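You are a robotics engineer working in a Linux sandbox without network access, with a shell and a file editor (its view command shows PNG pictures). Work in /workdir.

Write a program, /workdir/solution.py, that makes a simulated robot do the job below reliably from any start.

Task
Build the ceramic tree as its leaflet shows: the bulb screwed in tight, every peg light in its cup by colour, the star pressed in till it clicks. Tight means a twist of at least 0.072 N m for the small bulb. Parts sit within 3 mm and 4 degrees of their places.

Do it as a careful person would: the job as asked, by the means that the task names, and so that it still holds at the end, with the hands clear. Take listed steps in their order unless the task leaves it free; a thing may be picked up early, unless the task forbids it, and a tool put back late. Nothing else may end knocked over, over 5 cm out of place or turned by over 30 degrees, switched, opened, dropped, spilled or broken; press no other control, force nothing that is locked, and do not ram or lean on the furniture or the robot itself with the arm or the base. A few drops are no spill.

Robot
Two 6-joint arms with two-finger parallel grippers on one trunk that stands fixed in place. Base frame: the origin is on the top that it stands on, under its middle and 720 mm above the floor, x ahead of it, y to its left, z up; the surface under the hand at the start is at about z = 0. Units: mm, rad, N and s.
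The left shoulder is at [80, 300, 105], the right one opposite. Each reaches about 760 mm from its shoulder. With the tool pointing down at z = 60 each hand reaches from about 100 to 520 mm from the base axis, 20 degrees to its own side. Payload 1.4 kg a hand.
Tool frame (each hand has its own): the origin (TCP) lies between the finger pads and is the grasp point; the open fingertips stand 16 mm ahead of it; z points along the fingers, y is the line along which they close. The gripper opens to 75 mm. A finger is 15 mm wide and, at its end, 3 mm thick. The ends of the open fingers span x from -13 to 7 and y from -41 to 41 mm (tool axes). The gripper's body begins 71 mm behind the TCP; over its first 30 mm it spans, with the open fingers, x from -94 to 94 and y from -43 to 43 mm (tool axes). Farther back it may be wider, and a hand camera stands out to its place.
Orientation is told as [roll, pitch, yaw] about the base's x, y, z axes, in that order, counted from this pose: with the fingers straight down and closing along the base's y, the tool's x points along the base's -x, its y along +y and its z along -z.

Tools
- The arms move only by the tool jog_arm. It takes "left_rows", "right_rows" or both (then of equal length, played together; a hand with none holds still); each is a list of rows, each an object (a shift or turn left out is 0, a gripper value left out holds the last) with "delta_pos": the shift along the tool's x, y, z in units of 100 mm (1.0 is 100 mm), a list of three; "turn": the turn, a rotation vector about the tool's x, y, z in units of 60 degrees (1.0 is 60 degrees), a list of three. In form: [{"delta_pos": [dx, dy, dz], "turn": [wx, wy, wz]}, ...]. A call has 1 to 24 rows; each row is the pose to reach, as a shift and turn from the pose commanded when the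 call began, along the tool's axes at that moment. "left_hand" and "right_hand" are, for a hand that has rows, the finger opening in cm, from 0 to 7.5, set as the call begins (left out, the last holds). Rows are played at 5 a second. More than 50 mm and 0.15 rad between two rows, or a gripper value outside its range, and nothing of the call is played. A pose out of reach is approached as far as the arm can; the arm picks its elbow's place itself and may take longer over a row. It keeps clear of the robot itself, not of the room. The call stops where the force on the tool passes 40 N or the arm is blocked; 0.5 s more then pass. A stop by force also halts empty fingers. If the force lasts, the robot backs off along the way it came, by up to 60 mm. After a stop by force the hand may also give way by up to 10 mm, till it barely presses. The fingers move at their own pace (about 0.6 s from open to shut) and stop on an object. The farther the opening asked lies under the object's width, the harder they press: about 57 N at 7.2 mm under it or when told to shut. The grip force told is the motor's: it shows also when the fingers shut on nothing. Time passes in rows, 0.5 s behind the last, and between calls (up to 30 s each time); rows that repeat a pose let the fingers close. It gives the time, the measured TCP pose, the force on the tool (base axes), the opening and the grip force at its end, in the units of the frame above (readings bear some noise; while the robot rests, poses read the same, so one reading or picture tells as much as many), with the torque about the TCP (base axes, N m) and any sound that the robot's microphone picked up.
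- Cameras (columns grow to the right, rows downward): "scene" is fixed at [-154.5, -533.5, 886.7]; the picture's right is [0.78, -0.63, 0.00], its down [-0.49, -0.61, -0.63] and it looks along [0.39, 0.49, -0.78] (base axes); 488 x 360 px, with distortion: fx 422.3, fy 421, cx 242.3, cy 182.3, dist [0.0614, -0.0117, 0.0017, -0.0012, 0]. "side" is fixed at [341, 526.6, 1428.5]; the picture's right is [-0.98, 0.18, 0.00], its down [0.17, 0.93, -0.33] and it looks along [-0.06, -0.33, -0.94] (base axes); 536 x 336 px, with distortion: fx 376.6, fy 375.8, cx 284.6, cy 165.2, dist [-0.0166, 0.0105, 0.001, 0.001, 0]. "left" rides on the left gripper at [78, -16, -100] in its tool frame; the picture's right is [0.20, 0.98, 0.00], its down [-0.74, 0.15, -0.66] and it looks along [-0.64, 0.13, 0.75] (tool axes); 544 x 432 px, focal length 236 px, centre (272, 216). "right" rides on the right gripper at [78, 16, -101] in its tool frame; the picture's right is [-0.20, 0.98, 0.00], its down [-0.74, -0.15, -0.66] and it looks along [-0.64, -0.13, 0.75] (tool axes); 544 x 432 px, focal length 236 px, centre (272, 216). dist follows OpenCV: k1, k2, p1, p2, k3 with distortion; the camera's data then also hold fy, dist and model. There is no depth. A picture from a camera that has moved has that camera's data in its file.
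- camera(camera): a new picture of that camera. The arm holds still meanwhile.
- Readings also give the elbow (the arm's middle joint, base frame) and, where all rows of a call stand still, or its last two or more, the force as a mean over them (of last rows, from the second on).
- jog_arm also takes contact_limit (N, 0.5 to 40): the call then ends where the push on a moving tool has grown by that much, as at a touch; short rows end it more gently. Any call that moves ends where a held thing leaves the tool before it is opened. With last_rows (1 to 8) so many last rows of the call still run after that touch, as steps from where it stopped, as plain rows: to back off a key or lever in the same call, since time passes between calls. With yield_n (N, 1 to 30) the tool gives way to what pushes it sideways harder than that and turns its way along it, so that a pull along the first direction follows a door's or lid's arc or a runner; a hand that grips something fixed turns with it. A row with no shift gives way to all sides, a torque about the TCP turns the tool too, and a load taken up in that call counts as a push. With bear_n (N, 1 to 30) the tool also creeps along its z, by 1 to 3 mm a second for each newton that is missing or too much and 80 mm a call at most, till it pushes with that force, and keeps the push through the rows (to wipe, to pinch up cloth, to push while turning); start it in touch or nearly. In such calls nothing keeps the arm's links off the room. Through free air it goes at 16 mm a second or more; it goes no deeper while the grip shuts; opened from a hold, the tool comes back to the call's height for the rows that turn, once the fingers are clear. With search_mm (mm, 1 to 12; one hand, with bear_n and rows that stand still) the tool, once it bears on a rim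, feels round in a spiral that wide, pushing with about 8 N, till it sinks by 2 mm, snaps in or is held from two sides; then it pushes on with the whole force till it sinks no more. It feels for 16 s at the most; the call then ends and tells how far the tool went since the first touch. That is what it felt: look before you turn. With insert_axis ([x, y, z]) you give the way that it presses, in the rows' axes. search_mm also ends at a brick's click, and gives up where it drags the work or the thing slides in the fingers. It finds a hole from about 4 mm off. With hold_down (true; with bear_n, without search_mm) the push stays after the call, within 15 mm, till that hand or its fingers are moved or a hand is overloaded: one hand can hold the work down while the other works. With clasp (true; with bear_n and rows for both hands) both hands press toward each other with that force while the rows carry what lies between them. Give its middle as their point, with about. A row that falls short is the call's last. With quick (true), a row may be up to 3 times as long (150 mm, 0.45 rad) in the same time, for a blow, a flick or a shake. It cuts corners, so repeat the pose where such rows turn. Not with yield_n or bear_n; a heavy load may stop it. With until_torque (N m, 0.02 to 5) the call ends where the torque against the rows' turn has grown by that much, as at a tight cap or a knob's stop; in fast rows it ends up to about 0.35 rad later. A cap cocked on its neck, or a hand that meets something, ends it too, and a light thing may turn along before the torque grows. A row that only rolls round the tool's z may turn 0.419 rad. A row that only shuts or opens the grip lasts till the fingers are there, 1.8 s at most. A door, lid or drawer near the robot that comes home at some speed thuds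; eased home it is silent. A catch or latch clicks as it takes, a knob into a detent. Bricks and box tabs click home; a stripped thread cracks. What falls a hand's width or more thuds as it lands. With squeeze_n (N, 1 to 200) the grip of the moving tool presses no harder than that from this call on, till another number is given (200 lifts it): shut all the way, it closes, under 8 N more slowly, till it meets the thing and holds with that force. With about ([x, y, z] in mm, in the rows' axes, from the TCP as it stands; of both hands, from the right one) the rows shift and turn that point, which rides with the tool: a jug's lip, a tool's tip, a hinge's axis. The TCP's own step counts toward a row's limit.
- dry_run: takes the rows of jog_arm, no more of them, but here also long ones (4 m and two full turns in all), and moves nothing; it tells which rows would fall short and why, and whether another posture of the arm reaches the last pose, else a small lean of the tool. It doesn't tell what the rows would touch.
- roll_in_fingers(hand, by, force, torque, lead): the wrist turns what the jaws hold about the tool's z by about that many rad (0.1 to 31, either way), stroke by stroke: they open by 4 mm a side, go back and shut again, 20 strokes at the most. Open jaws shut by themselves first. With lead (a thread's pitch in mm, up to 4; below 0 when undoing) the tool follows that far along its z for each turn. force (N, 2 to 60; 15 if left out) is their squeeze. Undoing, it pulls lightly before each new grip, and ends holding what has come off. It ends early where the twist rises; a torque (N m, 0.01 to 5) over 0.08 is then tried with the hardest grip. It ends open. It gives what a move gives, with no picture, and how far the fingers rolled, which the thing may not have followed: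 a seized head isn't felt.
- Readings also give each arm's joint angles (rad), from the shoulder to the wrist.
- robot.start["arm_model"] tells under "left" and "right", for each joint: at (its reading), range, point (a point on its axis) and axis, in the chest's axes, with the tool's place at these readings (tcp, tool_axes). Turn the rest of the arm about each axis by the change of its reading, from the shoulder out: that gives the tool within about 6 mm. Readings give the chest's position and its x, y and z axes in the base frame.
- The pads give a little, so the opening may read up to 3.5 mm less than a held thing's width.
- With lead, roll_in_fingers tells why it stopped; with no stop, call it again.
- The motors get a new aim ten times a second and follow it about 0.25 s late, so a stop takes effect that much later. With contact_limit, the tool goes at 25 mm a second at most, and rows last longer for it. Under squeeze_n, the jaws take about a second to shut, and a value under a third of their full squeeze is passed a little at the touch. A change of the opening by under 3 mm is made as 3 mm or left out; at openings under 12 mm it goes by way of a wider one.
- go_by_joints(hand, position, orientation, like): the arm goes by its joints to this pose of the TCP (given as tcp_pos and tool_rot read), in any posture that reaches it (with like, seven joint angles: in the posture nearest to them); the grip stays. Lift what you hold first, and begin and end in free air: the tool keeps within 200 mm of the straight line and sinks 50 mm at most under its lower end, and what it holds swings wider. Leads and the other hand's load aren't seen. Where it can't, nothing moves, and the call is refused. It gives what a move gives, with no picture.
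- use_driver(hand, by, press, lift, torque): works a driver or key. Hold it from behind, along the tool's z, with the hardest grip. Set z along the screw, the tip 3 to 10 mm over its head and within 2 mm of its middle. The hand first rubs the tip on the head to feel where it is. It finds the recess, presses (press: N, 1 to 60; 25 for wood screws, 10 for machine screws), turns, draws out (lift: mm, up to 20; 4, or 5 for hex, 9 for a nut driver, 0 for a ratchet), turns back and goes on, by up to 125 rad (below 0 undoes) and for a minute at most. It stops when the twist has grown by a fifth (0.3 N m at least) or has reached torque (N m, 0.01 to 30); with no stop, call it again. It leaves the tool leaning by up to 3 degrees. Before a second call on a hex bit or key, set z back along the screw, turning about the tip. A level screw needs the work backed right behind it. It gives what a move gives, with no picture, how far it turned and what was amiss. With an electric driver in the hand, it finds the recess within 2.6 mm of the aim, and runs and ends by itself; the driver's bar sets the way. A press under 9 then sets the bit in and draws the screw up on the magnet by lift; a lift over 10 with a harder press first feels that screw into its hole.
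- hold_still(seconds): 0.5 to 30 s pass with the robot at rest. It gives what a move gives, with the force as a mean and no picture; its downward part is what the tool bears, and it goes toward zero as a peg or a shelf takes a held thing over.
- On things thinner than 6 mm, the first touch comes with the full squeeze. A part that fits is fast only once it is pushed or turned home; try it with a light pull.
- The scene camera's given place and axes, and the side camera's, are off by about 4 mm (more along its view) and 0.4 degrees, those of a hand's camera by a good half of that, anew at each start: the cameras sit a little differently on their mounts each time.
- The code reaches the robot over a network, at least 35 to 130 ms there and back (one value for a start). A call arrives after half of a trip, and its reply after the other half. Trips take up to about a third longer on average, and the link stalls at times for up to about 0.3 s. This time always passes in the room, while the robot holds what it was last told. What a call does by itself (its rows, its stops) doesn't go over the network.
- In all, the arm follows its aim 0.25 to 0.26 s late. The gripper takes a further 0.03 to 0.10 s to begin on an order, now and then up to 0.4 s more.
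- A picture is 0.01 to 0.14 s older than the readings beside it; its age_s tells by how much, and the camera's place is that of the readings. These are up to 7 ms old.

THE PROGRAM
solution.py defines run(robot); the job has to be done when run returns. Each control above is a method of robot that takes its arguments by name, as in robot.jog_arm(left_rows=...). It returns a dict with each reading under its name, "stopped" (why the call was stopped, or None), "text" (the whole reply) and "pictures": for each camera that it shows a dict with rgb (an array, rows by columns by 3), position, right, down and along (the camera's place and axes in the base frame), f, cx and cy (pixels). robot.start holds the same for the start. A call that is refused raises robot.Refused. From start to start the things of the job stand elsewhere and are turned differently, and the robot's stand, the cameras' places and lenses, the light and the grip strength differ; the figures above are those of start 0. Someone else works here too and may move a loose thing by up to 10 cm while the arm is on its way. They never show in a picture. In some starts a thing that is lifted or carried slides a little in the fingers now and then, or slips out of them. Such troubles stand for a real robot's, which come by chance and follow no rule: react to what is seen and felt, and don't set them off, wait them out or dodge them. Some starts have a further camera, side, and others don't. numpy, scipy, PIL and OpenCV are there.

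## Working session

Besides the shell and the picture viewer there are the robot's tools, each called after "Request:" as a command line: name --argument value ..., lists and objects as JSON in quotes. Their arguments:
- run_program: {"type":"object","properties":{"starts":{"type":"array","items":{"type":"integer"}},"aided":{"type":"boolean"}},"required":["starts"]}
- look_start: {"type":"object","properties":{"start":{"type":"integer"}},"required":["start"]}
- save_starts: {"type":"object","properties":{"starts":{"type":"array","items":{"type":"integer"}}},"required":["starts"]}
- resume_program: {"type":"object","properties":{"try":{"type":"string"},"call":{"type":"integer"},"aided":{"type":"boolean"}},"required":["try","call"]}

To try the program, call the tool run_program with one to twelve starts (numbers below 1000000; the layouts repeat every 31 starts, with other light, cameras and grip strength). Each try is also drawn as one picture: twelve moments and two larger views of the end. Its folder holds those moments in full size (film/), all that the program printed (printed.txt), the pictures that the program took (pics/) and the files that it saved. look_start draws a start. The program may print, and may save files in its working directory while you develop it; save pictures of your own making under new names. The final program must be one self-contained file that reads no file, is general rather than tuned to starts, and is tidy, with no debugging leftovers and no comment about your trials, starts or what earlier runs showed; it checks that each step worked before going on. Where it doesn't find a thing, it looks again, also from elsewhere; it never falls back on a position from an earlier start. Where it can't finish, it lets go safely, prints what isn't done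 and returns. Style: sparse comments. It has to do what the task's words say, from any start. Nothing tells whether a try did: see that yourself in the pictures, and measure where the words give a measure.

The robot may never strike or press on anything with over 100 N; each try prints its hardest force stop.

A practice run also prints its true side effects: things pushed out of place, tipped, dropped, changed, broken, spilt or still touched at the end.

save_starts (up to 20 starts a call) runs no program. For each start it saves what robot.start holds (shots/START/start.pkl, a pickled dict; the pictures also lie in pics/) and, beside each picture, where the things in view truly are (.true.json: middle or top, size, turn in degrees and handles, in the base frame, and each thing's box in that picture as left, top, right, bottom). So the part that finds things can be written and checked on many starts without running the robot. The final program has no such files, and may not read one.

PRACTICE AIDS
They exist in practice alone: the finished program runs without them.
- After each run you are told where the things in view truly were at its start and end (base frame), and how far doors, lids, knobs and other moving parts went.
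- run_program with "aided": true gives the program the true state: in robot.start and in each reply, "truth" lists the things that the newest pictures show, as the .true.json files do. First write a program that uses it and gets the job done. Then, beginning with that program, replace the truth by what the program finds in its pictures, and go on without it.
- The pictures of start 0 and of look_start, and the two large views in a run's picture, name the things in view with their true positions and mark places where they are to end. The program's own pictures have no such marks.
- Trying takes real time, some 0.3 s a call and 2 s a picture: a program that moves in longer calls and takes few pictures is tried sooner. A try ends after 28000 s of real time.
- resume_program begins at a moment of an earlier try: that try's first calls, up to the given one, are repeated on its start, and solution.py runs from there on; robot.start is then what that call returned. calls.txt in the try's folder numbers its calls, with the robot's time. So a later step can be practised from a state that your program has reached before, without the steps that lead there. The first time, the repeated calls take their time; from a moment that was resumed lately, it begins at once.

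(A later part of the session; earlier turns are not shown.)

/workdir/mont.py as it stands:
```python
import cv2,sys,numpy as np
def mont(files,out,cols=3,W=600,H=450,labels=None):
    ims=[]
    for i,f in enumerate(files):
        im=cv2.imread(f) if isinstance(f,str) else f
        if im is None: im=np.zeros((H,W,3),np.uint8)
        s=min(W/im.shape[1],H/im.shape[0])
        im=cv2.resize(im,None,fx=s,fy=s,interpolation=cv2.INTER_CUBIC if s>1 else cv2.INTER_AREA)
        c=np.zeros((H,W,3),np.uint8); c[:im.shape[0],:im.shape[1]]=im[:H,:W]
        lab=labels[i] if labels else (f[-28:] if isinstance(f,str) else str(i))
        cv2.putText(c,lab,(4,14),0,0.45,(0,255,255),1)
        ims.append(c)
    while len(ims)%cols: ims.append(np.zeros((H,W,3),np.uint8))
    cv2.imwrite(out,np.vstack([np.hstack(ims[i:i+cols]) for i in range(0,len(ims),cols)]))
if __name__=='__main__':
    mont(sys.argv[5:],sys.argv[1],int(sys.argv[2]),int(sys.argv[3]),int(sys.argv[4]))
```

View /workdir/v/a.png

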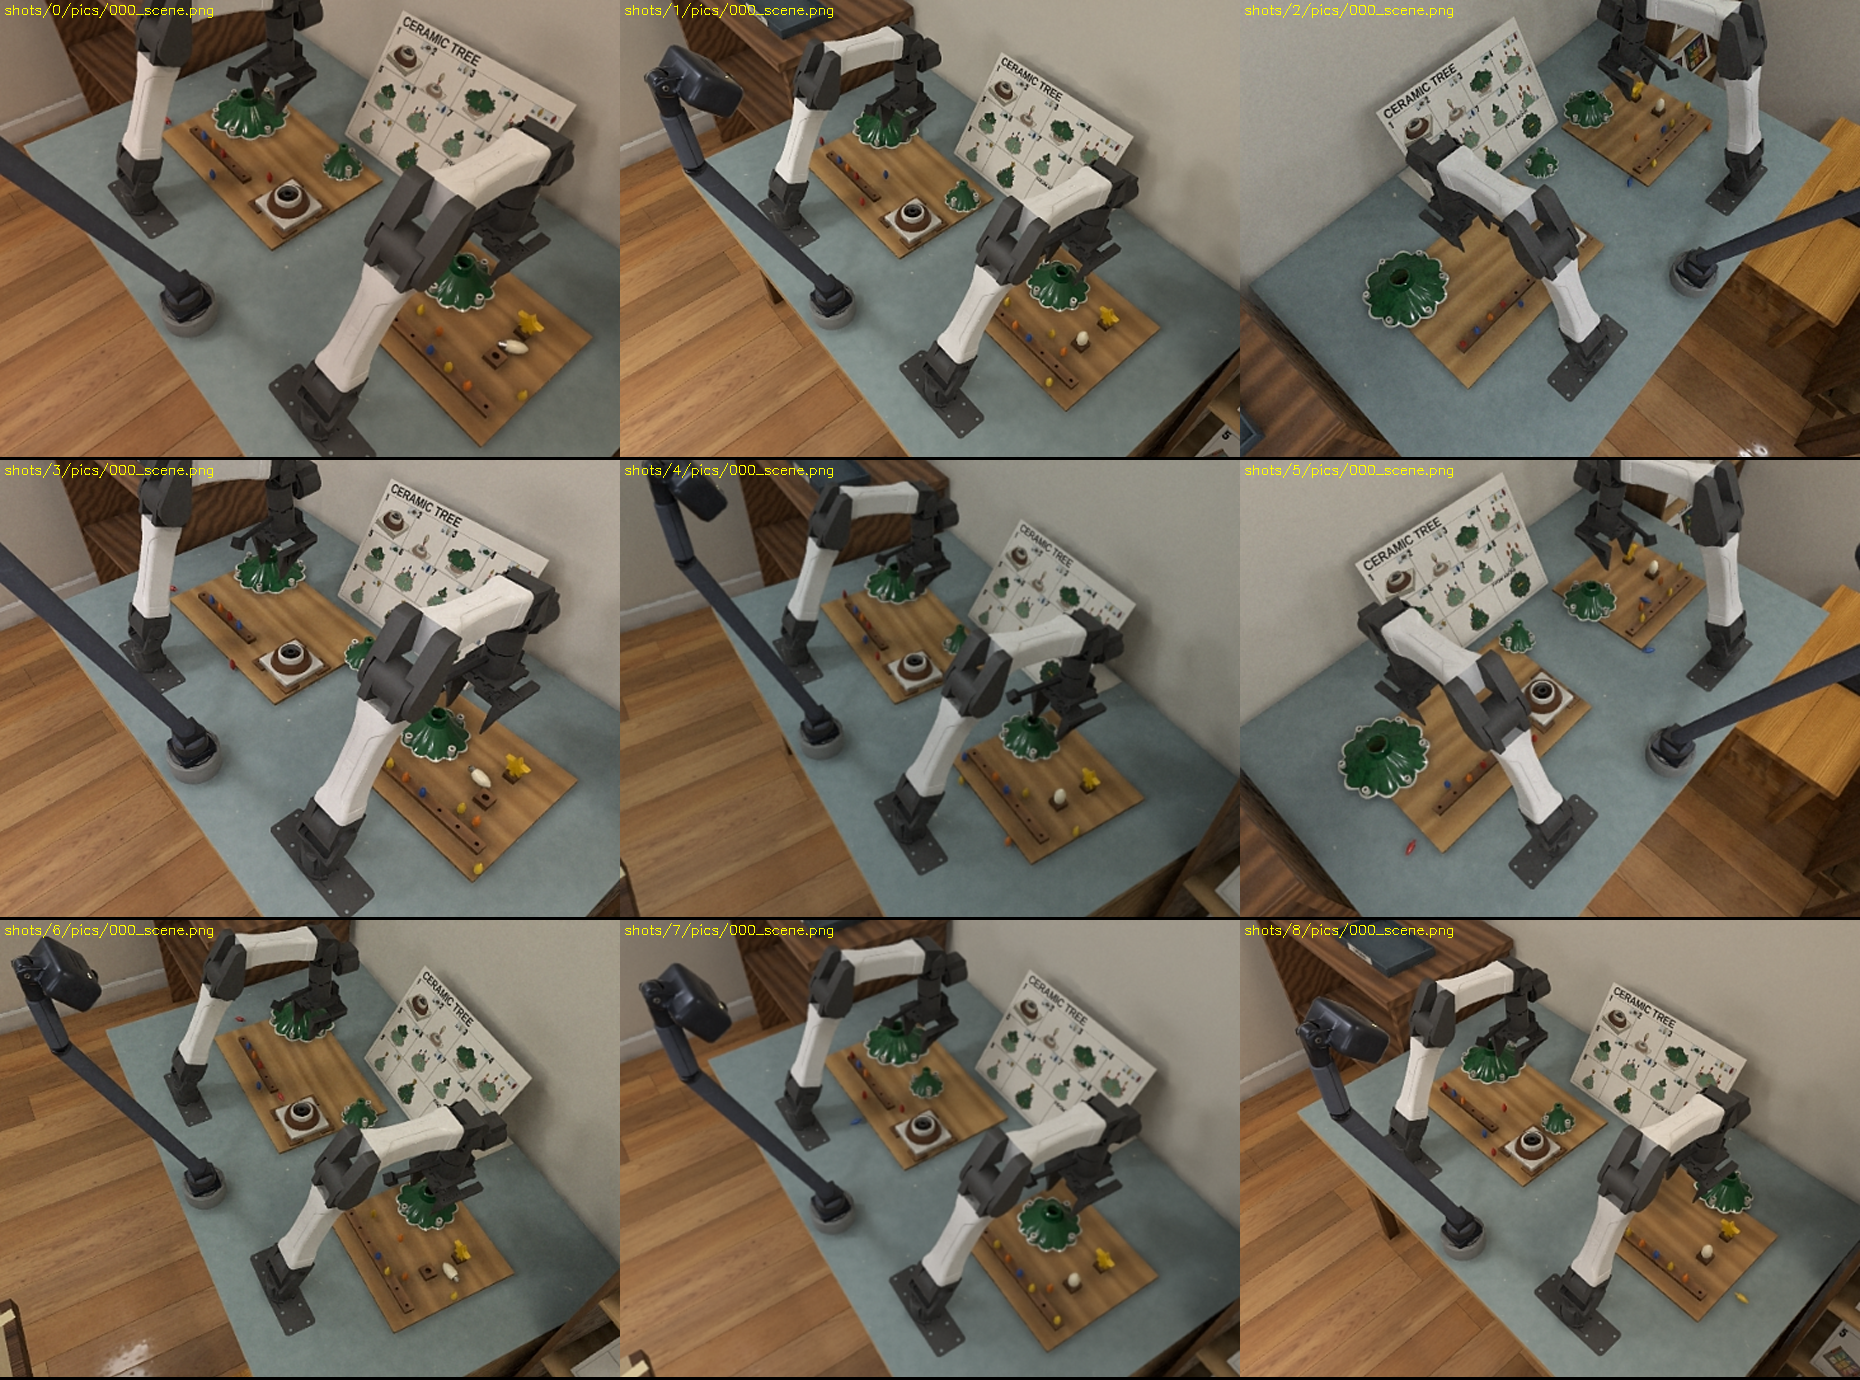

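View /workdir/v/b.png

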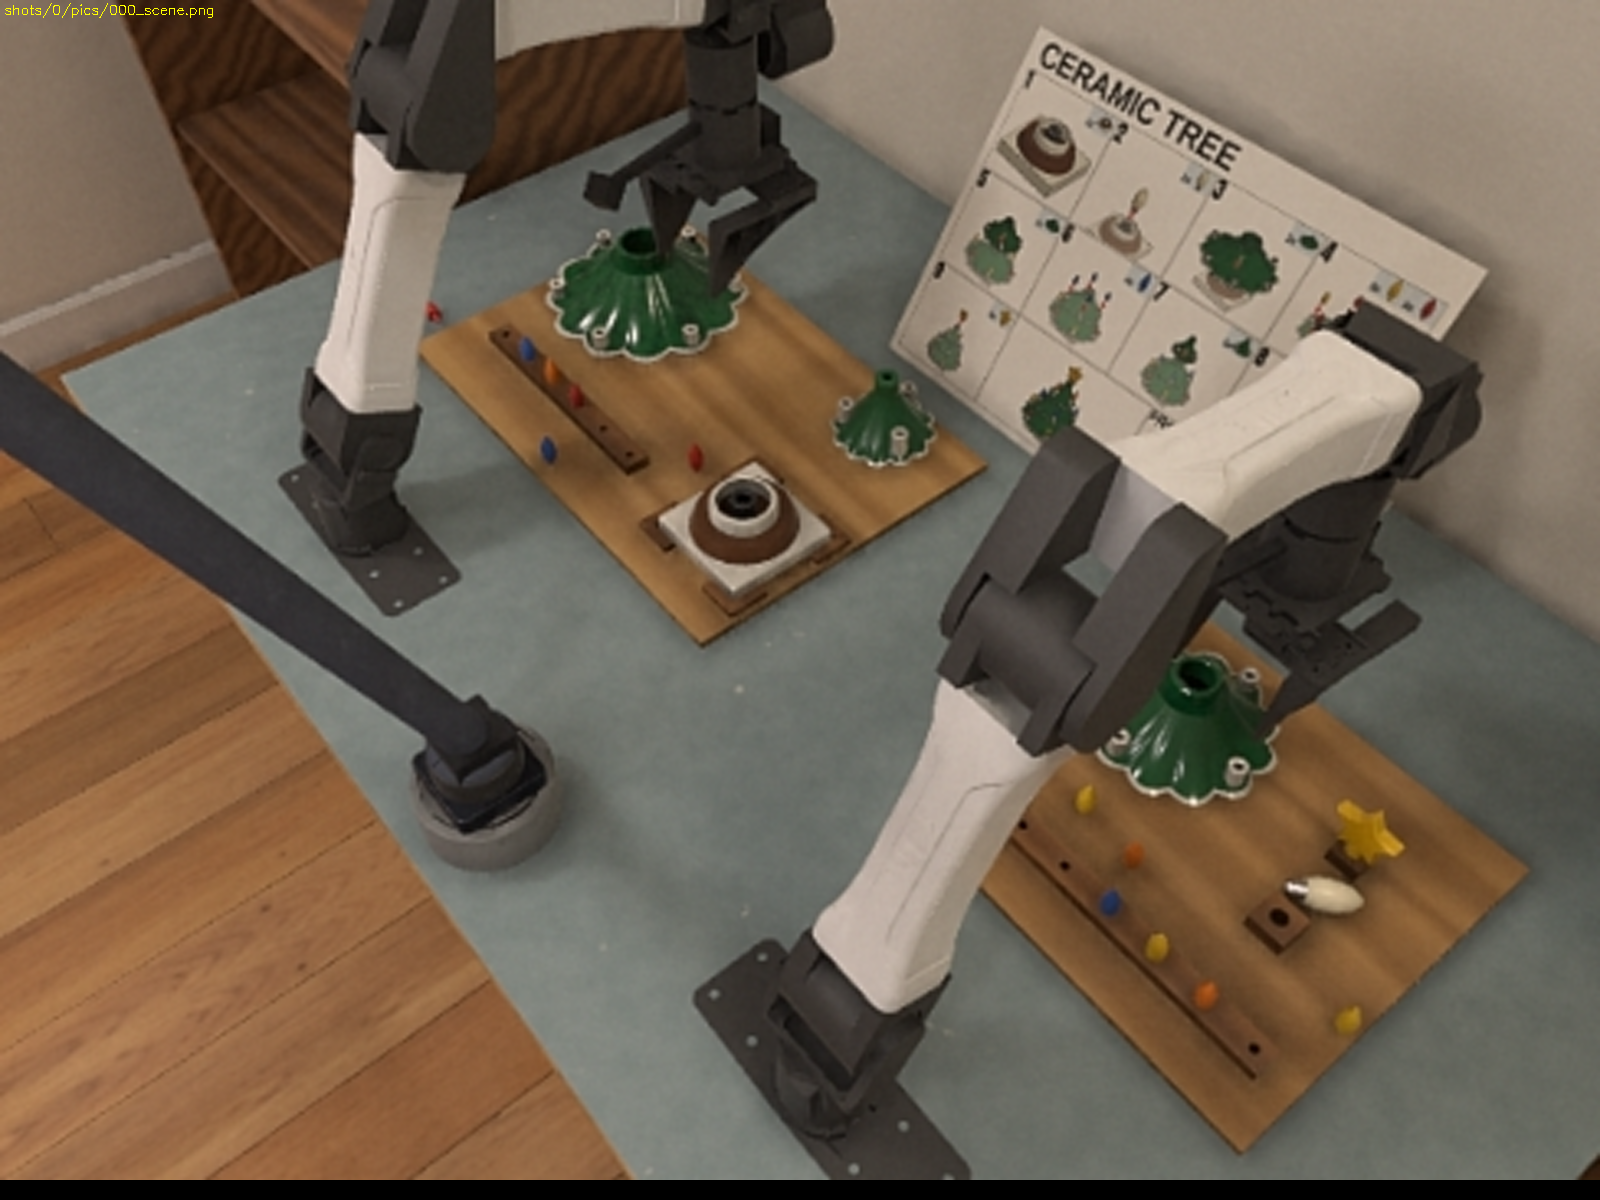

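```bash
cd /workdir; cat > tab.py <<'E'
import json,sys
for i in map(int,sys.argv[1:]):
    t=json.load(open(f'shots/{i}/pics/000_scene.true.json'))['things']
    print('--',i,len(t))
    s=[]
    for o in sorted(t,key=lambda o:('peg' in o['name'],-o['centre'][1] if 'peg' in o['name'] else 0,o['name'])):
        c=o['centre']
        n=o['name'].replace(' peg light','').replace(' tree tier','T').replace('small bulb','BULB')
        s.append(f"{n}({c[0]:.0f},{c[1]:.0f},{c[2]:.0f} y{o['yaw']:.0f}"+(f" T{o['tilt']}" if o['tilt'] else '')+")")
    print(' '.join(s))
E
python3 tab.py $(seq 0 33)
```

```text
-- 0 16
largeT(409,387,43 y-96) mediumT(431,-263,41 y169) BULB(393,-416,21 y31 T94) smallT(464,106,43 y131) red(240,503,6 y170 T90) blue(270,375,29 y-90) orange(270,335,29 y-90) red(270,295,29 y-90) blue(216,258,27 y78) red(308,171,27 y123) yellow(321,-270,27 y-5) orange(314,-320,27 y-72) blue(275,-335,29 y-90) yellow(275,-375,29 y-90) orange(275,-415,29 y-90) yellow(332,-480,27 y79)
-- 1 16
largeT(459,421,43 y97) mediumT(432,-275,41 y165) BULB(355,-410,37 y-90) smallT(441,66,43 y66) yellow star(435,-410,43 y-90) red(281,483,17 y-2) blue(270,375,29 y-90) orange(270,335,29 y-90) blue(335,254,27 y30) red(230,213,27 y79) yellow(304,-241,27 y114) orange(275,-295,29 y-90) blue(275,-335,29 y-90) yellow(321,-358,27 y-56) orange(309,-403,27 y-145) yellow(236,-431,27 y-81)
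-- 2 16
largeT(466,460,43 y-123) mediumT(507,-237,41 y180) BULB(355,-360,37 y-90) smallT(480,-9,33 y176) red(270,465,29 y-90) blue(270,425,29 y-90) orange(270,385,29 y-90) red(270,345,29 y-90) blue(242,318,27 y178) blue(269,-119,6 y-150 T90) yellow(253,-195,27 y-35) orange(339,-235,27 y-40) blue(302,-308,27 y118) yellow(298,-340,27 y0) orange(217,-402,17 y-122) yellow(302,-422,27 y162)
-- 3 16
largeT(462,399,43 y36) mediumT(399,-239,41 y-105) BULB(383,-364,21 y-13 T94) smallT(439,-1,40 y98 T9) red(228,506,6 y28 T90) blue(270,375,29 y-90) orange(270,335,29 y-90) red(270,295,29 y-90) blue(270,255,29 y-90) red(192,166,17 y159) yellow(272,-246,29 y-89) orange(273,-286,29 y-89) blue(273,-326,29 y-89) yellow(304,-388,27 y-65) orange(304,-420,27 y-171) yellow(241,-475,27 y-106)
-- 4 16
largeT(436,442,43 y154) mediumT(417,-235,41 y-123) smallT(451,120,43 y56) red(275,459,27 y-92) blue(270,375,29 y-90) orange(270,335,29 y-90) red(270,295,29 y-90) blue(237,251,27 y98) red(235,176,27 y126) blue(248,-215,27 y-27) yellow(211,-260,17 y-95) orange(275,-295,29 y-90) blue(275,-335,29 y-90) yellow(307,-361,27 y103) orange(211,-431,17 y-141) yellow(337,-485,27 y-135)
-- 5 16
largeT(446,421,43 y-1) mediumT(413,-220,41 y-98) BULB(351,-408,37 y-89) smallT(464,-3,40 y95 T9) red(255,504,6 y-159 T90) blue(294,374,27 y-74) orange(270,335,29 y-90) red(270,295,29 y-90) red(235,176,27 y-83) blue(203,-200,6 y-40 T90) yellow(269,-254,29 y-89) orange(296,-285,27 y-141) blue(307,-320,16 y101 T90) yellow(271,-374,29 y-89) orange(313,-393,27 y-21) yellow(307,-471,27 y157)
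-- 6 16
largeT(458,423,43 y163) mediumT(447,-263,41 y83) BULB(398,-434,21 y174 T94) smallT(432,32,43 y23) tree parts board(375,-340,13 y-90) tree work board(355,245,11 y-90) yellow star(435,-410,43 y-90) red(297,508,6 y-135 T90) blue(238,231,27 y-161) red(278,178,16 y-1 T90) yellow(318,-239,27 y148) orange(341,-319,27 y148) blue(275,-335,29 y-90) yellow(275,-375,29 y-90) orange(303,-401,27 y-80) yellow(372,-481,27 y-70)
-- 7 16
largeT(409,407,43 y92) mediumT(396,-283,41 y-78) BULB(342,-424,37 y-90) smallT(389,222,43 y129) tree work board(355,245,11 y-90) yellow star(422,-423,43 y-90) blue(270,375,29 y-90) red(229,270,27 y-5) blue(174,218,6 y89 T90) red(287,177,27 y142) yellow(261,-269,29 y-90) orange(261,-309,29 y-90) blue(262,-349,29 y-90) yellow(262,-389,29 y-90) orange(294,-409,27 y-130) yellow(262,-469,29 y-90)
-- 8 16
largeT(443,413,43 y127) mediumT(541,-330,39 y-86 T7) BULB(355,-410,37 y-90) smallT(411,111,43 y-88) tree parts board(375,-340,13 y-90) tree work board(355,245,11 y-90) yellow star(435,-410,43 y-90) red(334,240,27 y-167) blue(235,205,27 y-98) red(211,141,27 y98) yellow(275,-255,29 y-90) orange(275,-295,29 y-90) blue(275,-335,29 y-90) yellow(275,-375,29 y-90) orange(275,-415,29 y-90) yellow(336,-520,6 y-179 T90)
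-- 9 16
largeT(458,349,43 y87) mediumT(410,-270,41 y-78) smallT(438,104,43 y-142) red(270,415,29 y-90) blue(270,375,29 y-90) orange(270,335,29 y-90) red(270,295,29 y-90) blue(159,194,6 y15 T90) red(188,140,17 y-147) blue(300,-199,27 y-145) yellow(204,-240,6 y79 T90) orange(304,-296,27 y-66) blue(275,-335,29 y-90) yellow(275,-375,29 y-90) orange(315,-410,27 y-149) yellow(298,-550,6 y-11 T90)
-- 10 16
largeT(424,386,43 y84) mediumT(407,-189,41 y-78) BULB(319,-335,21 y24 T94) smallT(347,61,33 y-102) tree parts board(372,-259,13 y-90) yellow star(432,-329,43 y-90) red(310,519,27 y-113) orange(270,435,29 y-90) red(270,395,29 y-90) blue(188,310,17 y66) red(275,262,27 y136) orange(272,-214,29 y-90) blue(296,-267,27 y-15) yellow(272,-294,29 y-90) orange(235,-349,27 y77) yellow(187,-401,6 y90 T90)
-- 11 16
largeT(417,467,43 y71) mediumT(398,-200,41 y-77) BULB(345,-341,37 y-89) smallT(420,27,33 y-80) red(270,515,29 y-90) blue(270,475,29 y-90) orange(270,435,29 y-90) red(270,395,29 y-90) blue(270,355,29 y-90) red(163,321,6 y-91 T90) blue(263,-146,29 y-89) yellow(305,-178,16 y-101 T90) orange(264,-226,29 y-89) blue(264,-266,29 y-89) orange(140,-365,6 y-55 T90) yellow(290,-403,27 y-98)
-- 12 16
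largeT(457,425,43 y99) mediumT(385,-217,41 y171) smallT(459,46,43 y71) red(270,415,29 y-90) blue(270,375,29 y-90) orange(270,335,29 y-90) red(270,295,29 y-90) blue(219,231,27 y-2) red(156,86,6 y43 T90) blue(289,-145,6 y179 T90) yellow(216,-202,17 y97) orange(275,-295,29 y-90) blue(275,-335,29 y-90) yellow(275,-375,29 y-90) orange(275,-415,29 y-90) yellow(232,-431,27 y173)
-- 13 16
largeT(424,504,43 y53) mediumT(411,-173,41 y12) BULB(402,-293,21 y15 T94) smallT(467,-13,33 y-85) tree work board(355,295,11 y-90) yellow star(433,-352,43 y-88) red(265,492,27 y-25) blue(270,425,29 y-90) red(305,210,27 y-59) blue(231,-131,17 y30) yellow(298,-194,27 y-24) orange(270,-242,29 y-88) blue(271,-282,29 y-88) yellow(346,-298,27 y47) orange(273,-362,29 y-88) yellow(357,-379,27 y-115)
-- 14 14
largeT(429,466,43 y-127) mediumT(355,-219,41 y-80) BULB(331,-340,21 y-169 T94) smallT(394,204,43 y6) tree leaflet(590,60,133 y-90) tree parts board(318,-288,13 y-92) tree stand(245,137,33 y-90) tree work board(305,295,11 y-90) yellow star(376,-360,43 y-92) red(214,487,27 y-22) blue(220,425,29 y-90) orange(220,385,29 y-90) blue(220,305,29 y-90) red(173,219,27 y97)
-- 15 16
largeT(410,350,43 y-78) mediumT(407,-232,41 y54) BULB(304,-385,21 y155 T94) smallT(460,155,43 y-78) tree parts board(375,-340,13 y-90) tree stand(295,87,33 y-90) tree work board(355,245,11 y-90) yellow star(435,-410,43 y-90) red(181,125,6 y89 T90) blue(275,-215,29 y-90) yellow(275,-255,29 y-90) orange(275,-295,29 y-90) blue(275,-335,29 y-90) yellow(275,-375,29 y-90) orange(213,-413,17 y-158) yellow(212,-504,17 y167)
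-- 16 16
largeT(419,391,43 y-84) mediumT(368,-238,41 y133) BULB(336,-381,21 y141 T94) smallT(376,162,43 y-124) tree parts board(321,-332,13 y-89) tree stand(245,87,33 y-90) tree work board(305,245,11 y-90) yellow star(383,-401,43 y-89) orange(284,335,27 y73) blue(125,238,6 y101 T90) red(216,180,27 y84) blue(219,-209,29 y-89) blue(221,-329,29 y-89) yellow(254,-368,27 y108) orange(253,-411,27 y-19) yellow(184,-437,27 y-37)
-- 17 16
largeT(439,438,43 y105) mediumT(340,-256,41 y-2) BULB(288,-373,37 y-93) smallT(386,42,39 y-30 T8) blue(238,409,27 y83) orange(292,393,27 y91) red(295,352,27 y0) blue(220,305,29 y-90) red(122,261,6 y90 T90) blue(190,-158,27 y152) yellow(145,-193,6 y87 T90) orange(250,-257,16 y-95 T90) blue(212,-294,29 y-93) yellow(230,-349,27 y153) orange(253,-418,27 y131) yellow(180,-455,17 y24)
-- 18 16
largeT(433,440,43 y14) mediumT(417,-196,41 y44) BULB(382,-331,21 y119 T94) smallT(456,89,43 y-47) tree leaflet(640,89,133 y-89) tree parts board(366,-272,13 y-94) tree stand(295,137,33 y-90) tree work board(355,295,11 y-90) yellow star(420,-346,43 y-94) red(312,238,27 y3) yellow(272,-180,29 y-94) orange(269,-220,29 y-94) blue(266,-260,29 y-94) yellow(297,-314,27 y-5) orange(213,-361,27 y64) yellow(256,-446,6 y-159 T90)
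-- 19 15
largeT(464,417,43 y-24) mediumT(418,-288,41 y-61) BULB(392,-424,21 y-61 T94) smallT(416,39,43 y12) tree leaflet(647,13,133 y-90) tree parts board(367,-356,13 y-87) tree stand(295,87,33 y-90) tree work board(355,245,11 y-90) yellow star(430,-423,43 y-87) red(266,447,27 y-60) blue(270,375,29 y-90) orange(307,359,27 y96) red(225,270,27 y-85) blue(297,242,27 y-108) orange(304,-451,27 y49)
-- 20 16
largeT(407,457,43 y167) mediumT(410,-270,41 y-78) BULB(352,-458,21 y119 T94) smallT(465,50,43 y63) tree parts board(375,-340,13 y-90) tree stand(295,87,33 y-90) tree work board(355,245,11 y-90) yellow star(435,-410,43 y-90) red(270,415,29 y-90) blue(270,375,29 y-90) orange(270,335,29 y-90) red(270,295,29 y-90) red(203,168,27 y-30) blue(293,-182,17 y-155) yellow(242,-222,27 y-31) yellow(319,-499,17 y-52)
-- 21 16
largeT(491,372,43 y148) mediumT(394,-247,41 y-86) smallT(434,70,43 y110) red(299,437,27 y-85) blue(306,395,27 y-132) orange(312,349,27 y74) red(270,295,29 y-90) blue(211,223,27 y164) red(276,158,27 y3) blue(247,-202,17 y144) yellow(243,-241,27 y146) orange(273,-317,29 y-92) blue(309,-346,27 y-38) yellow(338,-403,27 y-39) orange(241,-454,27 y149) yellow(231,-503,27 y-136)
-- 22 11
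largeT(479,397,43 y171) mediumT(404,-254,41 y94) BULB(327,-418,21 y-24 T94) smallT(429,36,43 y-1) tree leaflet(639,-32,133 y-91) tree parts board(375,-340,13 y-90) tree stand(295,87,33 y-90) tree work board(355,245,11 y-90) yellow star(435,-410,43 y-90) red(251,497,6 y-16 T90) blue(318,-336,16 y-91 T90)
-- 23 16
largeT(445,431,43 y125) mediumT(397,-269,41 y-76) smallT(442,88,43 y152) red(270,415,29 y-90) blue(270,375,29 y-90) orange(270,335,29 y-90) red(270,295,29 y-90) blue(329,242,27 y125) red(312,209,27 y36) blue(281,-195,27 y163) yellow(261,-259,29 y-88) orange(263,-299,29 y-88) blue(264,-339,29 y-88) yellow(314,-413,27 y-94) orange(312,-441,27 y10) yellow(287,-518,6 y-174 T90)
-- 24 13
largeT(456,403,43 y-124) mediumT(511,-296,41 y-91) BULB(386,-385,21 y-142 T94) smallT(464,130,43 y-109) tree leaflet(640,10,133 y-90) tree parts board(375,-340,13 y-90) tree stand(295,87,33 y-90) tree work board(355,245,11 y-90) yellow star(435,-410,43 y-90) red(273,447,27 y-51) blue(302,380,27 y-93) orange(167,-432,6 y88 T90) yellow(311,-455,27 y-59)
-- 25 16
largeT(473,388,43 y170) mediumT(403,-250,41 y6) BULB(381,-372,21 y-58 T94) smallT(448,113,43 y-3) red(305,424,27 y89) blue(270,375,29 y-90) orange(306,345,27 y32) red(189,258,17 y-161) blue(231,239,27 y56) red(313,202,27 y60) blue(215,-176,17 y-138) orange(270,-300,29 y-91) blue(269,-340,29 y-91) yellow(309,-402,27 y-117) orange(239,-430,27 y78) yellow(259,-504,17 y94)
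-- 26 16
largeT(384,405,43 y162) mediumT(396,-277,41 y173) BULB(352,-392,21 y-91 T90) smallT(370,53,43 y84) yellow star(385,-410,43 y-90) red(239,444,27 y-93) blue(220,375,29 y-90) orange(220,335,29 y-90) red(257,306,16 y-89 T90) blue(225,-215,29 y-90) yellow(197,-237,27 y-22) orange(264,-293,16 y87 T90) blue(268,-325,16 y100 T90) yellow(243,-356,27 y64) orange(255,-418,27 y45) yellow(308,-501,17 y-37)
-- 27 16
largeT(449,374,43 y115) mediumT(411,-229,41 y-92) smallT(452,60,43 y-49) red(300,443,27 y-64) blue(270,375,29 y-90) orange(270,335,29 y-90) red(290,289,27 y-174) blue(246,250,27 y-105) red(169,201,6 y90 T90) blue(237,-222,27 y51) yellow(304,-262,27 y55) orange(275,-295,29 y-90) blue(275,-335,29 y-90) yellow(307,-399,27 y-61) orange(202,-414,6 y85 T90) yellow(313,-447,27 y14)
-- 28 16
largeT(437,394,43 y31) mediumT(430,-219,41 y171) BULB(374,-466,21 y-84 T94) smallT(449,0,40 y-7 T9) yellow star(435,-410,43 y-90) red(270,415,29 y-90) blue(270,375,29 y-90) orange(270,335,29 y-90) red(270,295,29 y-90) blue(244,246,27 y29) red(217,190,27 y56) orange(304,-317,27 y130) blue(353,-340,27 y126) yellow(275,-375,29 y-90) orange(305,-411,27 y-72) yellow(330,-502,17 y-13)
-- 29 16
largeT(456,396,43 y47) mediumT(388,-232,41 y-22) BULB(402,-435,21 y55 T94) smallT(425,66,43 y148) red(219,505,6 y-158 T90) blue(290,378,27 y-85) orange(308,328,16 y93 T90) red(270,295,29 y-90) blue(270,255,29 y-90) red(231,229,27 y-10) yellow(252,-245,27 y145) orange(275,-295,29 y-90) blue(275,-335,29 y-90) yellow(294,-364,27 y-32) orange(315,-402,27 y146) yellow(364,-499,17 y-64)
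-- 30 14
largeT(452,411,43 y-13) mediumT(409,-218,41 y25) BULB(398,-462,21 y-58 T94) smallT(438,163,43 y93) tree leaflet(644,22,133 y-89) tree parts board(375,-340,13 y-90) tree stand(295,87,33 y-90) tree work board(355,245,11 y-90) yellow star(435,-410,43 y-90) blue(357,258,27 y71) red(433,238,27 y-13) yellow(331,-376,27 y-37) orange(322,-424,27 y85) yellow(214,-484,17 y82)
-- 31 16
largeT(409,387,43 y-96) mediumT(431,-263,41 y169) BULB(393,-416,21 y31 T94) smallT(464,106,43 y131) yellow star(435,-410,43 y-90) red(240,503,6 y170 T90) orange(270,335,29 y-90) red(270,295,29 y-90) blue(216,258,27 y78) red(308,171,27 y123) yellow(321,-270,27 y-5) orange(314,-320,27 y-72) blue(275,-335,29 y-90) yellow(275,-375,29 y-90) orange(275,-415,29 y-90) yellow(332,-480,27 y79)
-- 32 16
largeT(459,421,43 y97) mediumT(432,-275,41 y165) smallT(441,66,43 y66) red(281,483,17 y-2) blue(270,375,29 y-90) orange(270,335,29 y-90) red(270,295,29 y-90) blue(335,254,27 y30) red(230,213,27 y79) blue(251,-223,27 y-171) yellow(304,-241,27 y114) orange(275,-295,29 y-90) blue(275,-335,29 y-90) yellow(321,-358,27 y-56) orange(309,-403,27 y-145) yellow(236,-431,27 y-81)
-- 33 16
largeT(466,460,43 y-123) mediumT(507,-237,41 y180) BULB(355,-360,37 y-90) smallT(480,-9,33 y176) tree work board(355,295,11 y-90) yellow star(435,-360,43 y-90) orange(270,385,29 y-90) red(270,345,29 y-90) blue(242,318,27 y178) red(203,174,27 y-10) blue(269,-119,6 y-150 T90) orange(339,-235,27 y-40) blue(302,-308,27 y118) yellow(298,-340,27 y0) orange(217,-402,17 y-122) yellow(302,-422,27 y162)
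```

```bash
cd /workdir; cat > kin.py <<'E'
import pickle,numpy as np
from scipy.spatial.transform import Rotation as Rot
s=pickle.load(open('shots/0/start.pkl','rb'))
for h in ('left','right'):
    m=s['arm_model'][h]
    P=np.array(m['point']);A=np.array(m['axis']);q=np.array(m['at'])
    T=np.array(m['tcp']);R=np.array(m['tool_axes']).T
    # undo to zero
    for j in range(6,-1,-1):
        if j==2: continue
        r=Rot.from_rotvec(-q[j]*A[j]/np.linalg.norm(A[j]))
        for k in range(j+1,7):
            P[k]=P[j]+r.apply(P[k]-P[j]);A[k]=r.apply(A[k])
        T=P[j]+r.apply(T-P[j]);R=r.as_matrix()@R
    print(h);print(P.round(1));print(A.round(3));print(T.round(1));print(R.round(3))
E
python3 kin.py
cat > solution.py <<'E'
import numpy as np, pickle
from scipy.spatial.transform import Rotation as Rot
R0=np.diag([-1.,1,-1])
def rpy2R(r): return Rot.from_euler('xyz',r).as_matrix()@R0
def run(robot):
    print([a for a in dir(robot) if not a.startswith('_')])
    s=robot.start
    cmd={h:(np.array(s[h+'_tcp_pos']),rpy2R(s[h+'_tool_rot'])) for h in ('left','right')}
    def move(h,p,rpy,**kw):
        p0,Ra=cmd[h]; p=np.array(p,float); Rb=rpy2R(rpy)
        w=Rot.from_matrix(Ra.T@Rb).as_rotvec(); d=Ra.T@(p-p0)
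        n=int(max(np.linalg.norm(d)/30,np.linalg.norm(w)/0.12))+1
        rows=[dict(delta_pos=list(d*k/n/100),turn=list(w*k/n/(np.pi/3))) for k in range(1,n+1)]
        r=robot.jog_arm(**{h+'_rows':rows},**kw)
        cmd[h]=(p,Rb)
        print('cmd',h,p,rpy,'got',r[h+'_tcp_pos'],r[h+'_tool_rot'],r[h+'_joint angles'],r['stopped'],list(r['pictures']))
        return r
    r=move('left',[380,290,170],[0,0,0])
    print(r['text']); print(r.keys())
    r=move('left',[380,200,200],[0,-0.5,-0.3])
    r=robot.camera(camera='left'); print(r['text'],r.keys())
    r=move('left',[520,100,180],[0,-0.7,-0.3]); robot.camera(camera='left')
    r=move('left',[540,110,220],[0,-0.7,-0.2]); robot.camera(camera='left')
    r=move('left',[530,110,130],[0,-0.7,-0.2]); robot.camera(camera='left')
    r=move('left',[530,0,170],[0,-0.7,-0.2]); robot.camera(camera='left')
    r=move('left',[530,-60,170],[0,-0.7,-0.2]); robot.camera(camera='left')
    r=move('left',[330,87,150],[0,0,-0.7]); robot.camera(camera='left')
    r=move('left',[310,70,100],[0,0,-0.7]); robot.camera(camera='left')
    r=move('left',[310,300,150],[0,0,0]); robot.camera(camera='left')
    r=move('left',[270,335,65],[0,0,0]); robot.camera(camera='left')
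    r=move('right',[400,-410,100],[0,0,0]); robot.camera(camera='right')
    r=move('right',[400,-410,80],[0,0,0.5]); robot.camera(camera='right')
    r=robot.dry_run(left_rows=[dict(delta_pos=[0,0,-3])]); print(r)
    r=robot.hold_still(seconds=1); print(r['text'])
E
```

```text
left
[[ 60.  300.  -40.9]
 [ 80.  300.    0. ]
 [ 80.  300.    0. ]
 [ 80.  300.  264. ]
 [ 20.  300.  509. ]
 [-19.5 300.  583. ]
 [ 20.  264.7 583. ]]
[[ 0.  0. -1.]
 [-0.  1.  0.]
 [ 0.  0.  0.]
 [-0.  1. -0.]
 [-0.  1.  0.]
 [-1. -0.  0.]
 [-0.  1.  0.]]
[ 64.  133.7 583. ]
[[ 1.  0.  0.]
 [ 0. -0. -1.]
 [-0.  1. -0.]]
right
[[  60.  -300.   -40.9]
 [  80.  -300.     0. ]
 [  80.  -300.     0. ]
 [  80.  -300.   264.1]
 [  20.1 -300.   509.1]
 [ -19.4 -300.   583.1]
 [  20.  -264.7  583.1]]
[[ 0.  0.  1.]
 [-0.  1.  0.]
 [ 0.  0.  0.]
 [-0.  1.  0.]
 [-0.  1.  0.]
 [ 1.  0. -0.]
 [-0.  1.  0.]]
[  64.1 -133.7  583.1]
[[ 1. -0. -0.]
 [-0.  0.  1.]
 [-0. -1.  0.]]
```

Request:
run_program --starts '[0]' --aided true

```text
start 0: the program ran to its end; ended at 22 s after 27 calls; force stops 0; side effects: none; picture: runs/003_start0/film.png
truly, at the start (base frame, mm): large tree tier middle [409.0, 387.0, 43.0], turned -96.0 degrees; red peg light middle [240.0, 503.0, 6.0], turned 170.0 degrees; yellow peg light middle [321.0, -270.0, 27.0], turned -5.0 degrees; red peg light middle [270.0, 295.0, 29.0], turned -90.0 degrees; yellow peg light middle [275.0, -375.0, 29.0], turned -90.0 degrees; red peg light middle [308.0, 171.0, 27.0], turned 123.0 degrees; yellow peg light middle [332.0, -480.0, 27.0], turned 79.0 degrees; medium tree tier middle [431.0, -263.0, 41.0], turned 169.0 degrees; blue peg light middle [270.0, 375.0, 29.0], turned -90.0 degrees; blue peg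 light middle [216.0, 258.0, 27.0], turned 78.0 degrees; blue peg light middle [275.0, -335.0, 29.0], turned -90.0 degrees; small tree tier middle [464.0, 106.0, 43.0], turned 131.0 degrees; orange peg light middle [270.0, 335.0, 29.0], turned -90.0 degrees; orange peg light middle [314.0, -320.0, 27.0], turned -72.0 degrees; orange peg light middle [275.0, -415.0, 29.0], turned -90.0 degrees; small bulb middle [393.0, -416.0, 21.0], turned 31.0 degrees
truly, at the end (base frame, mm): large tree tier middle [409.0, 387.0, 43.0], turned -96.0 degrees; red peg light middle [240.0, 503.0, 6.0], turned 170.0 degrees; yellow peg light middle [321.0, -270.0, 27.0], turned -5.0 degrees; red peg light middle [270.0, 295.0, 29.0], turned -90.0 degrees; yellow peg light middle [275.0, -375.0, 29.0], turned -90.0 degrees; red peg light middle [308.0, 171.0, 27.0], turned 123.0 degrees; yellow peg light middle [332.0, -480.0, 27.0], turned 79.0 degrees; medium tree tier middle [431.0, -263.0, 41.0], turned 169.0 degrees; blue peg light middle [270.0, 375.0, 29.0], turned -90.0 degrees; blue peg light middle [257.0, -204.0, 27.0], turned 100.0 degrees; blue peg light middle [216.0, 258.0, 27.0], turned 78.0 degrees; blue peg light middle [275.0, -335.0, 29.0], turned -90.0 degrees; small tree tier middle [464.0, 106.0, 43.0], turned 131.0 degrees; orange peg light middle [270.0, 336.0, 29.0], turned -90.0 degrees; orange peg light middle [314.0, -320.0, 27.0], turned -72.0 degrees; orange peg light middle [275.0, -415.0, 29.0], turned -90.0 degrees
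.0, 45.0]}, {'name': 'yellow peg light', 'centre': [275.0, -375.0, 29.0], 'size': [13.0, 12.0, 33.0], 'yaw': -90.0, 'tilt': 0, 'foot_top_z': [12.0, 45.0]}, {'name': 'red peg light', 'centre': [308.0, 171.0, 27.0], 'size': [13.0, 12.0, 33.0], 'yaw': 123.0, 'tilt': 0, 'foot_top_z': [10.0, 43.0]}, {'name': 'yellow peg light', 'centre': [332.0, -480.0, 27.0], 'size': [13.0, 12.0, 33.0], 'yaw': 79.0, 'tilt': 0, 'foot_top_z': [10.0, 43.0]}, {'name': 'medium tree tier', 'centre': [431.0, -263.0, 41.0], 'size': [144.0, 144.0, 62.0], 'yaw': 169.0, 'tilt': 0, 'foot_top_z': [10.0, 72.0]}, {'name': 'blue peg light', 'centre': [270.0, 375.0, 29.0], 'size': [13.0, 12.0, 33.0], 'yaw': -90.0, 'tilt': 0, 'foot_top_z': [12.0, 45.0]}, {'name': 'blue peg light', 'centre': [216.0, 258.0, 27.0], 'size': [13.0, 12.0, 33.0], 'yaw': 78.0, 'tilt': 0, 'foot_top_z': [10.0, 43.0]}, {'name': 'blue peg light', 'centre': [275.0, -335.0, 29.0], 'size': [13.0, 12.0, 33.0], 'yaw': -90.0, 'tilt': 0, 'foot_top_z': [12.0, 45.0]}, {'name': 'small tree tier', 'centre': [464.0, 106.0, 43.0], 'size': [94.0, 94.0, 66.0], 'yaw': 131.0, 'tilt': 0, 'foot_top_z': [10.0, 76.0]}, {'name': 'orange peg light', 'centre': [270.0, 336.0, 29.0], 'size': [13.0, 12.0, 33.0], 'yaw': -90.0, 'tilt': 0, 'foot_top_z': [12.0, 45.0]}, {'name': 'orange peg light', 'centre': [314.0, -320.0, 27.0], 'size': [13.0, 12.0, 33.0], 'yaw': -72.0, 'tilt': 0, 'foot_top_z': [10.0, 43.0]}, {'name': 'orange peg light', 'centre': [275.0, -415.0, 29.0], 'size': [13.0, 12.0, 33.0], 'yaw': -90.0, 'tilt': 0, 'foot_top_z': [12.0, 45.0]}, {'name': 'small bulb', 'centre': [393.0, -416.0, 21.0], 'size': [22.0, 22.0, 50.0], 'yaw': 31.0, 'tilt': 94, 'foot_top_z': [5.0, 37.0]}], 'pictures': {}}
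time: 21.8
left_tcp_pos: [271.6, 372.2, 54.2]
left_tool_rot: [0.005, 0.014, 0.007]
left_wrist_force: [4.5, -0.1, 1.2]
left_mean force: [4.88, 0.09, 0.68]
left_wrist_torque: [0.06, 0.04, 0.04]
left_width: 75.1
left_finger_force: 0.0
left_joint angles: [-0.271, 0.03, 0.0, 2.084, 1.04, 1.58, -0.264]
left_elbow: [87.1, 306.9, 369.0]
right_tcp_pos: [399.9, -409.8, 74.1]
right_tool_rot: [0.021, 0.014, 0.485]
right_wrist_force: [7.6, -2.6, 1.4]
right_mean force: [7.5, -2.49, 1.36]
right_wrist_torque: [0.08, 0.06, -0.03]
right_width: 75.1
right_finger_force: 0.0
right_joint angles: [-0.234, 0.489, 0.0, 1.419, 1.258, 1.564, -0.719]
right_elbow: [200.1, -332.9, 337.9]
chest position: [0.1, 0.0, 105.1]
chest axes: [[1.0, 0.0, 0.0], [0.0, 1.0, 0.0], [0.0, 0.0, 1.0]]
```

```bash
cd /workdir; ls runs runs/003_start0 runs/003_start0/*/ | head -80; cut -c1-420 runs/003_start0/printed.txt | grep -v '^left_\|^right_\|^chest'; head -c 1500 runs/003_start0/calls.txt
```

```text
runs:
003_start0

runs/003_start0:
calls.txt
film
film.png
pics
printed.txt
solution.py

runs/003_start0/film/:
00_0s.png
01_0s.png
02_6s.png
03_6s.png
04_6s.png
05_12s.png
06_12s.png
07_18s.png
08_18s.png
09_18s.png
10_22s.png
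11_22s.png

runs/003_start0/pics/:
000_left.json
000_left.png
000_right.json
000_right.png
000_scene.json
000_scene.png
000_side.json
000_side.png
003_left.json
003_left.png
005_left.json
005_left.png
008_left.json
008_left.png
010_left.json
010_left.png
012_left.json
012_left.png
014_left.json
014_left.png
017_left.json
017_left.png
019_left.json
019_left.png
021_left.json
021_left.png
023_left.json
023_left.png
026_right.json
026_right.png
028_right.json
028_right.png
['Refused', 'start']
cmd left [380. 290. 170.] [0, 0, 0] got [385.4, 291.8, 151.3] [-0.012, 0.005, 0.0] [0.017, 0.398, 0.0, 1.243, 1.508, 1.559, 0.017] None []
time: 1.0
left hand out of reach, approached as far as the arm can: row 2 (row 2: joint 4 at its end (1 is at the shoulder); short by 9.0 mm and 0.0 rad)
left joints allow a turn about the tool's z of: [2.094, -2.094]
dict_keys(['stopped', 'text', 'time', 'left_tcp_pos', 'left_tool_rot', 'left_wrist_force', 'left_wrist_torque', 'left_width', 'left_finger_force', 'left_joint angles', 'left_elbow', 'left hand out of reach, approached as far as the arm can', 'right_tcp_pos', 'right_tool_rot', 'right_wrist_force', 'right_wrist_torque', 'right_width', 'right_finger_force', 'right_joint angles', 'right_elbow', "left joints allow a turn 
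cmd left [380. 200. 200.] [0, -0.5, -0.3] got [376.6, 202.3, 188.5] [-0.019, -0.458, -0.277] [0.29, -0.007, 0.0, 1.6, 1.091, 1.557, 0.012] None []
taken dict_keys(['stopped', 'text', 'taken', 'truth', 'pictures'])
cmd left [520. 100. 180.] [0, -0.7, -0.3] got [511.9, 105.1, 171.2] [-0.004, -0.679, -0.312] [0.422, 0.415, 0.0, 1.239, 0.81, 1.635, 0.086] None []
cmd left [540. 110. 220.] [0, -0.7, -0.2] got [545.1, 101.5, 226.6] [-0.023, -0.77, -0.222] [0.412, 0.55, 0.0, 0.853, 0.974, 1.682, 0.138] None []
cmd left [530. 110. 130.] [0, -0.7, -0.2] got [525.8, 110.6, 106.8] [0.009, -0.642, -0.225] [0.412, 0.489, 0.0, 1.372, 0.649, 1.691, 0.15] None []
cmd left [530.   0. 170.] [0, -0.7, -0.2] got [539.4, -3.9, 173.5] [-0.04, -0.754, -0.204] [0.611, 0.764, 0.0, 0.705, 0.948, 1.808, 0.302] None []
cmd left [530. -60. 170.] [0, -0.7, -0.2] got [534.0, -24.4, 166.8] [-0.021, -0.719, -0.208] [0.651, 0.953, 0.0, 0.36, 1.152, 1.838, 0.342] None []
cmd left [330.  87. 150.] [0, 0, -0.7] got [339.3, 120.1, 136.9] [0.016, -0.009, -0.674] [0.592, 0.401, 0.0, 1.292, 1.438, 1.587, -0.082] None []
cmd left [310.  70. 100.] [0, 0, -0.7] got [310.9, 115.0, 88.3] [0.007, 0.047, -0.712] [0.649, 0.372, 0.0, 1.538, 1.281, 1.581, -0.061] None []
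cmd left [310. 300. 150.] [0, 0, 0] got [311.5, 338.5, 134.3] [0.01, 0.007, 0.01] [-0.126, 0.103, 0.0, 1.682, 1.363, 1.581, -0.115] None []
cmd left [270. 335.  65.] [0, 0, 0] got [266.0, 369.6, 55.8] [0.0, 0.042, 0.017] [-0.267, 0.033, 0.0, 2.079, 1.07, 1.581, -0.25] None []
cmd right [ 400. -410.  100.] [0, 0, 0] got [395.0, -406.1, 102.7] [0.009, 0.009, -0.028] [-0.279, 0.489, 0.0, 1.304, 1.36, 1.564, -0.25] None []
cmd right [ 400. -410.   80.] [0, 0, 0.5] got [398.0, -408.5, 74.2] [0.023, 0.018, 0.454] [-0.236, 0.489, 0.0, 1.419, 1.262, 1.564, -0.689] None []
{'stopped': None, 'text': 'left hand would fall short: row 1 (row 1: joint 4 at its end (1 is at the shoulder); short by 175.0 mm and 0.0 rad; no clear posture reaches the last pose from here)', 'left hand would fall short': 'row 1 (row 1: joint 4 at its end (1 is at the shoulder); short by 175.0 mm and 0.0 rad; no clear posture reaches the last pose from here)', 'truth': [{'name': 'large tree tier', 'centre': [409.0
time: 21.8
1 1.0 s jog_arm
2 2.5 s jog_arm
3 2.6 s camera
4 4.5 s jog_arm
5 4.5 s camera
6 5.5 s jog_arm
7 5.6 s camera
8 7.0 s jog_arm
9 7.1 s camera
10 8.5 s jog_arm
11 8.6 s camera
12 9.6 s jog_arm
13 9.7 s camera
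14 12.1 s jog_arm
15 12.2 s camera
16 13.2 s jog_arm
17 13.2 s camera
18 15.4 s jog_arm
19 15.5 s camera
20 16.9 s jog_arm
21 17.0 s camera
22 18.4 s jog_arm
23 18.5 s camera
24 20.1 s jog_arm
25 20.1 s camera
26 20.2 s dry_run
27 21.8 s hold_still
```

```bash
cd /workdir; python3 mont.py v/a.png 3 640 500 runs/003_start0/pics/0{03,05,08,10,12,14,17,19,21,23}_left.png runs/003_start0/pics/0{26,28}_right.png
```

```text
(no output)
```

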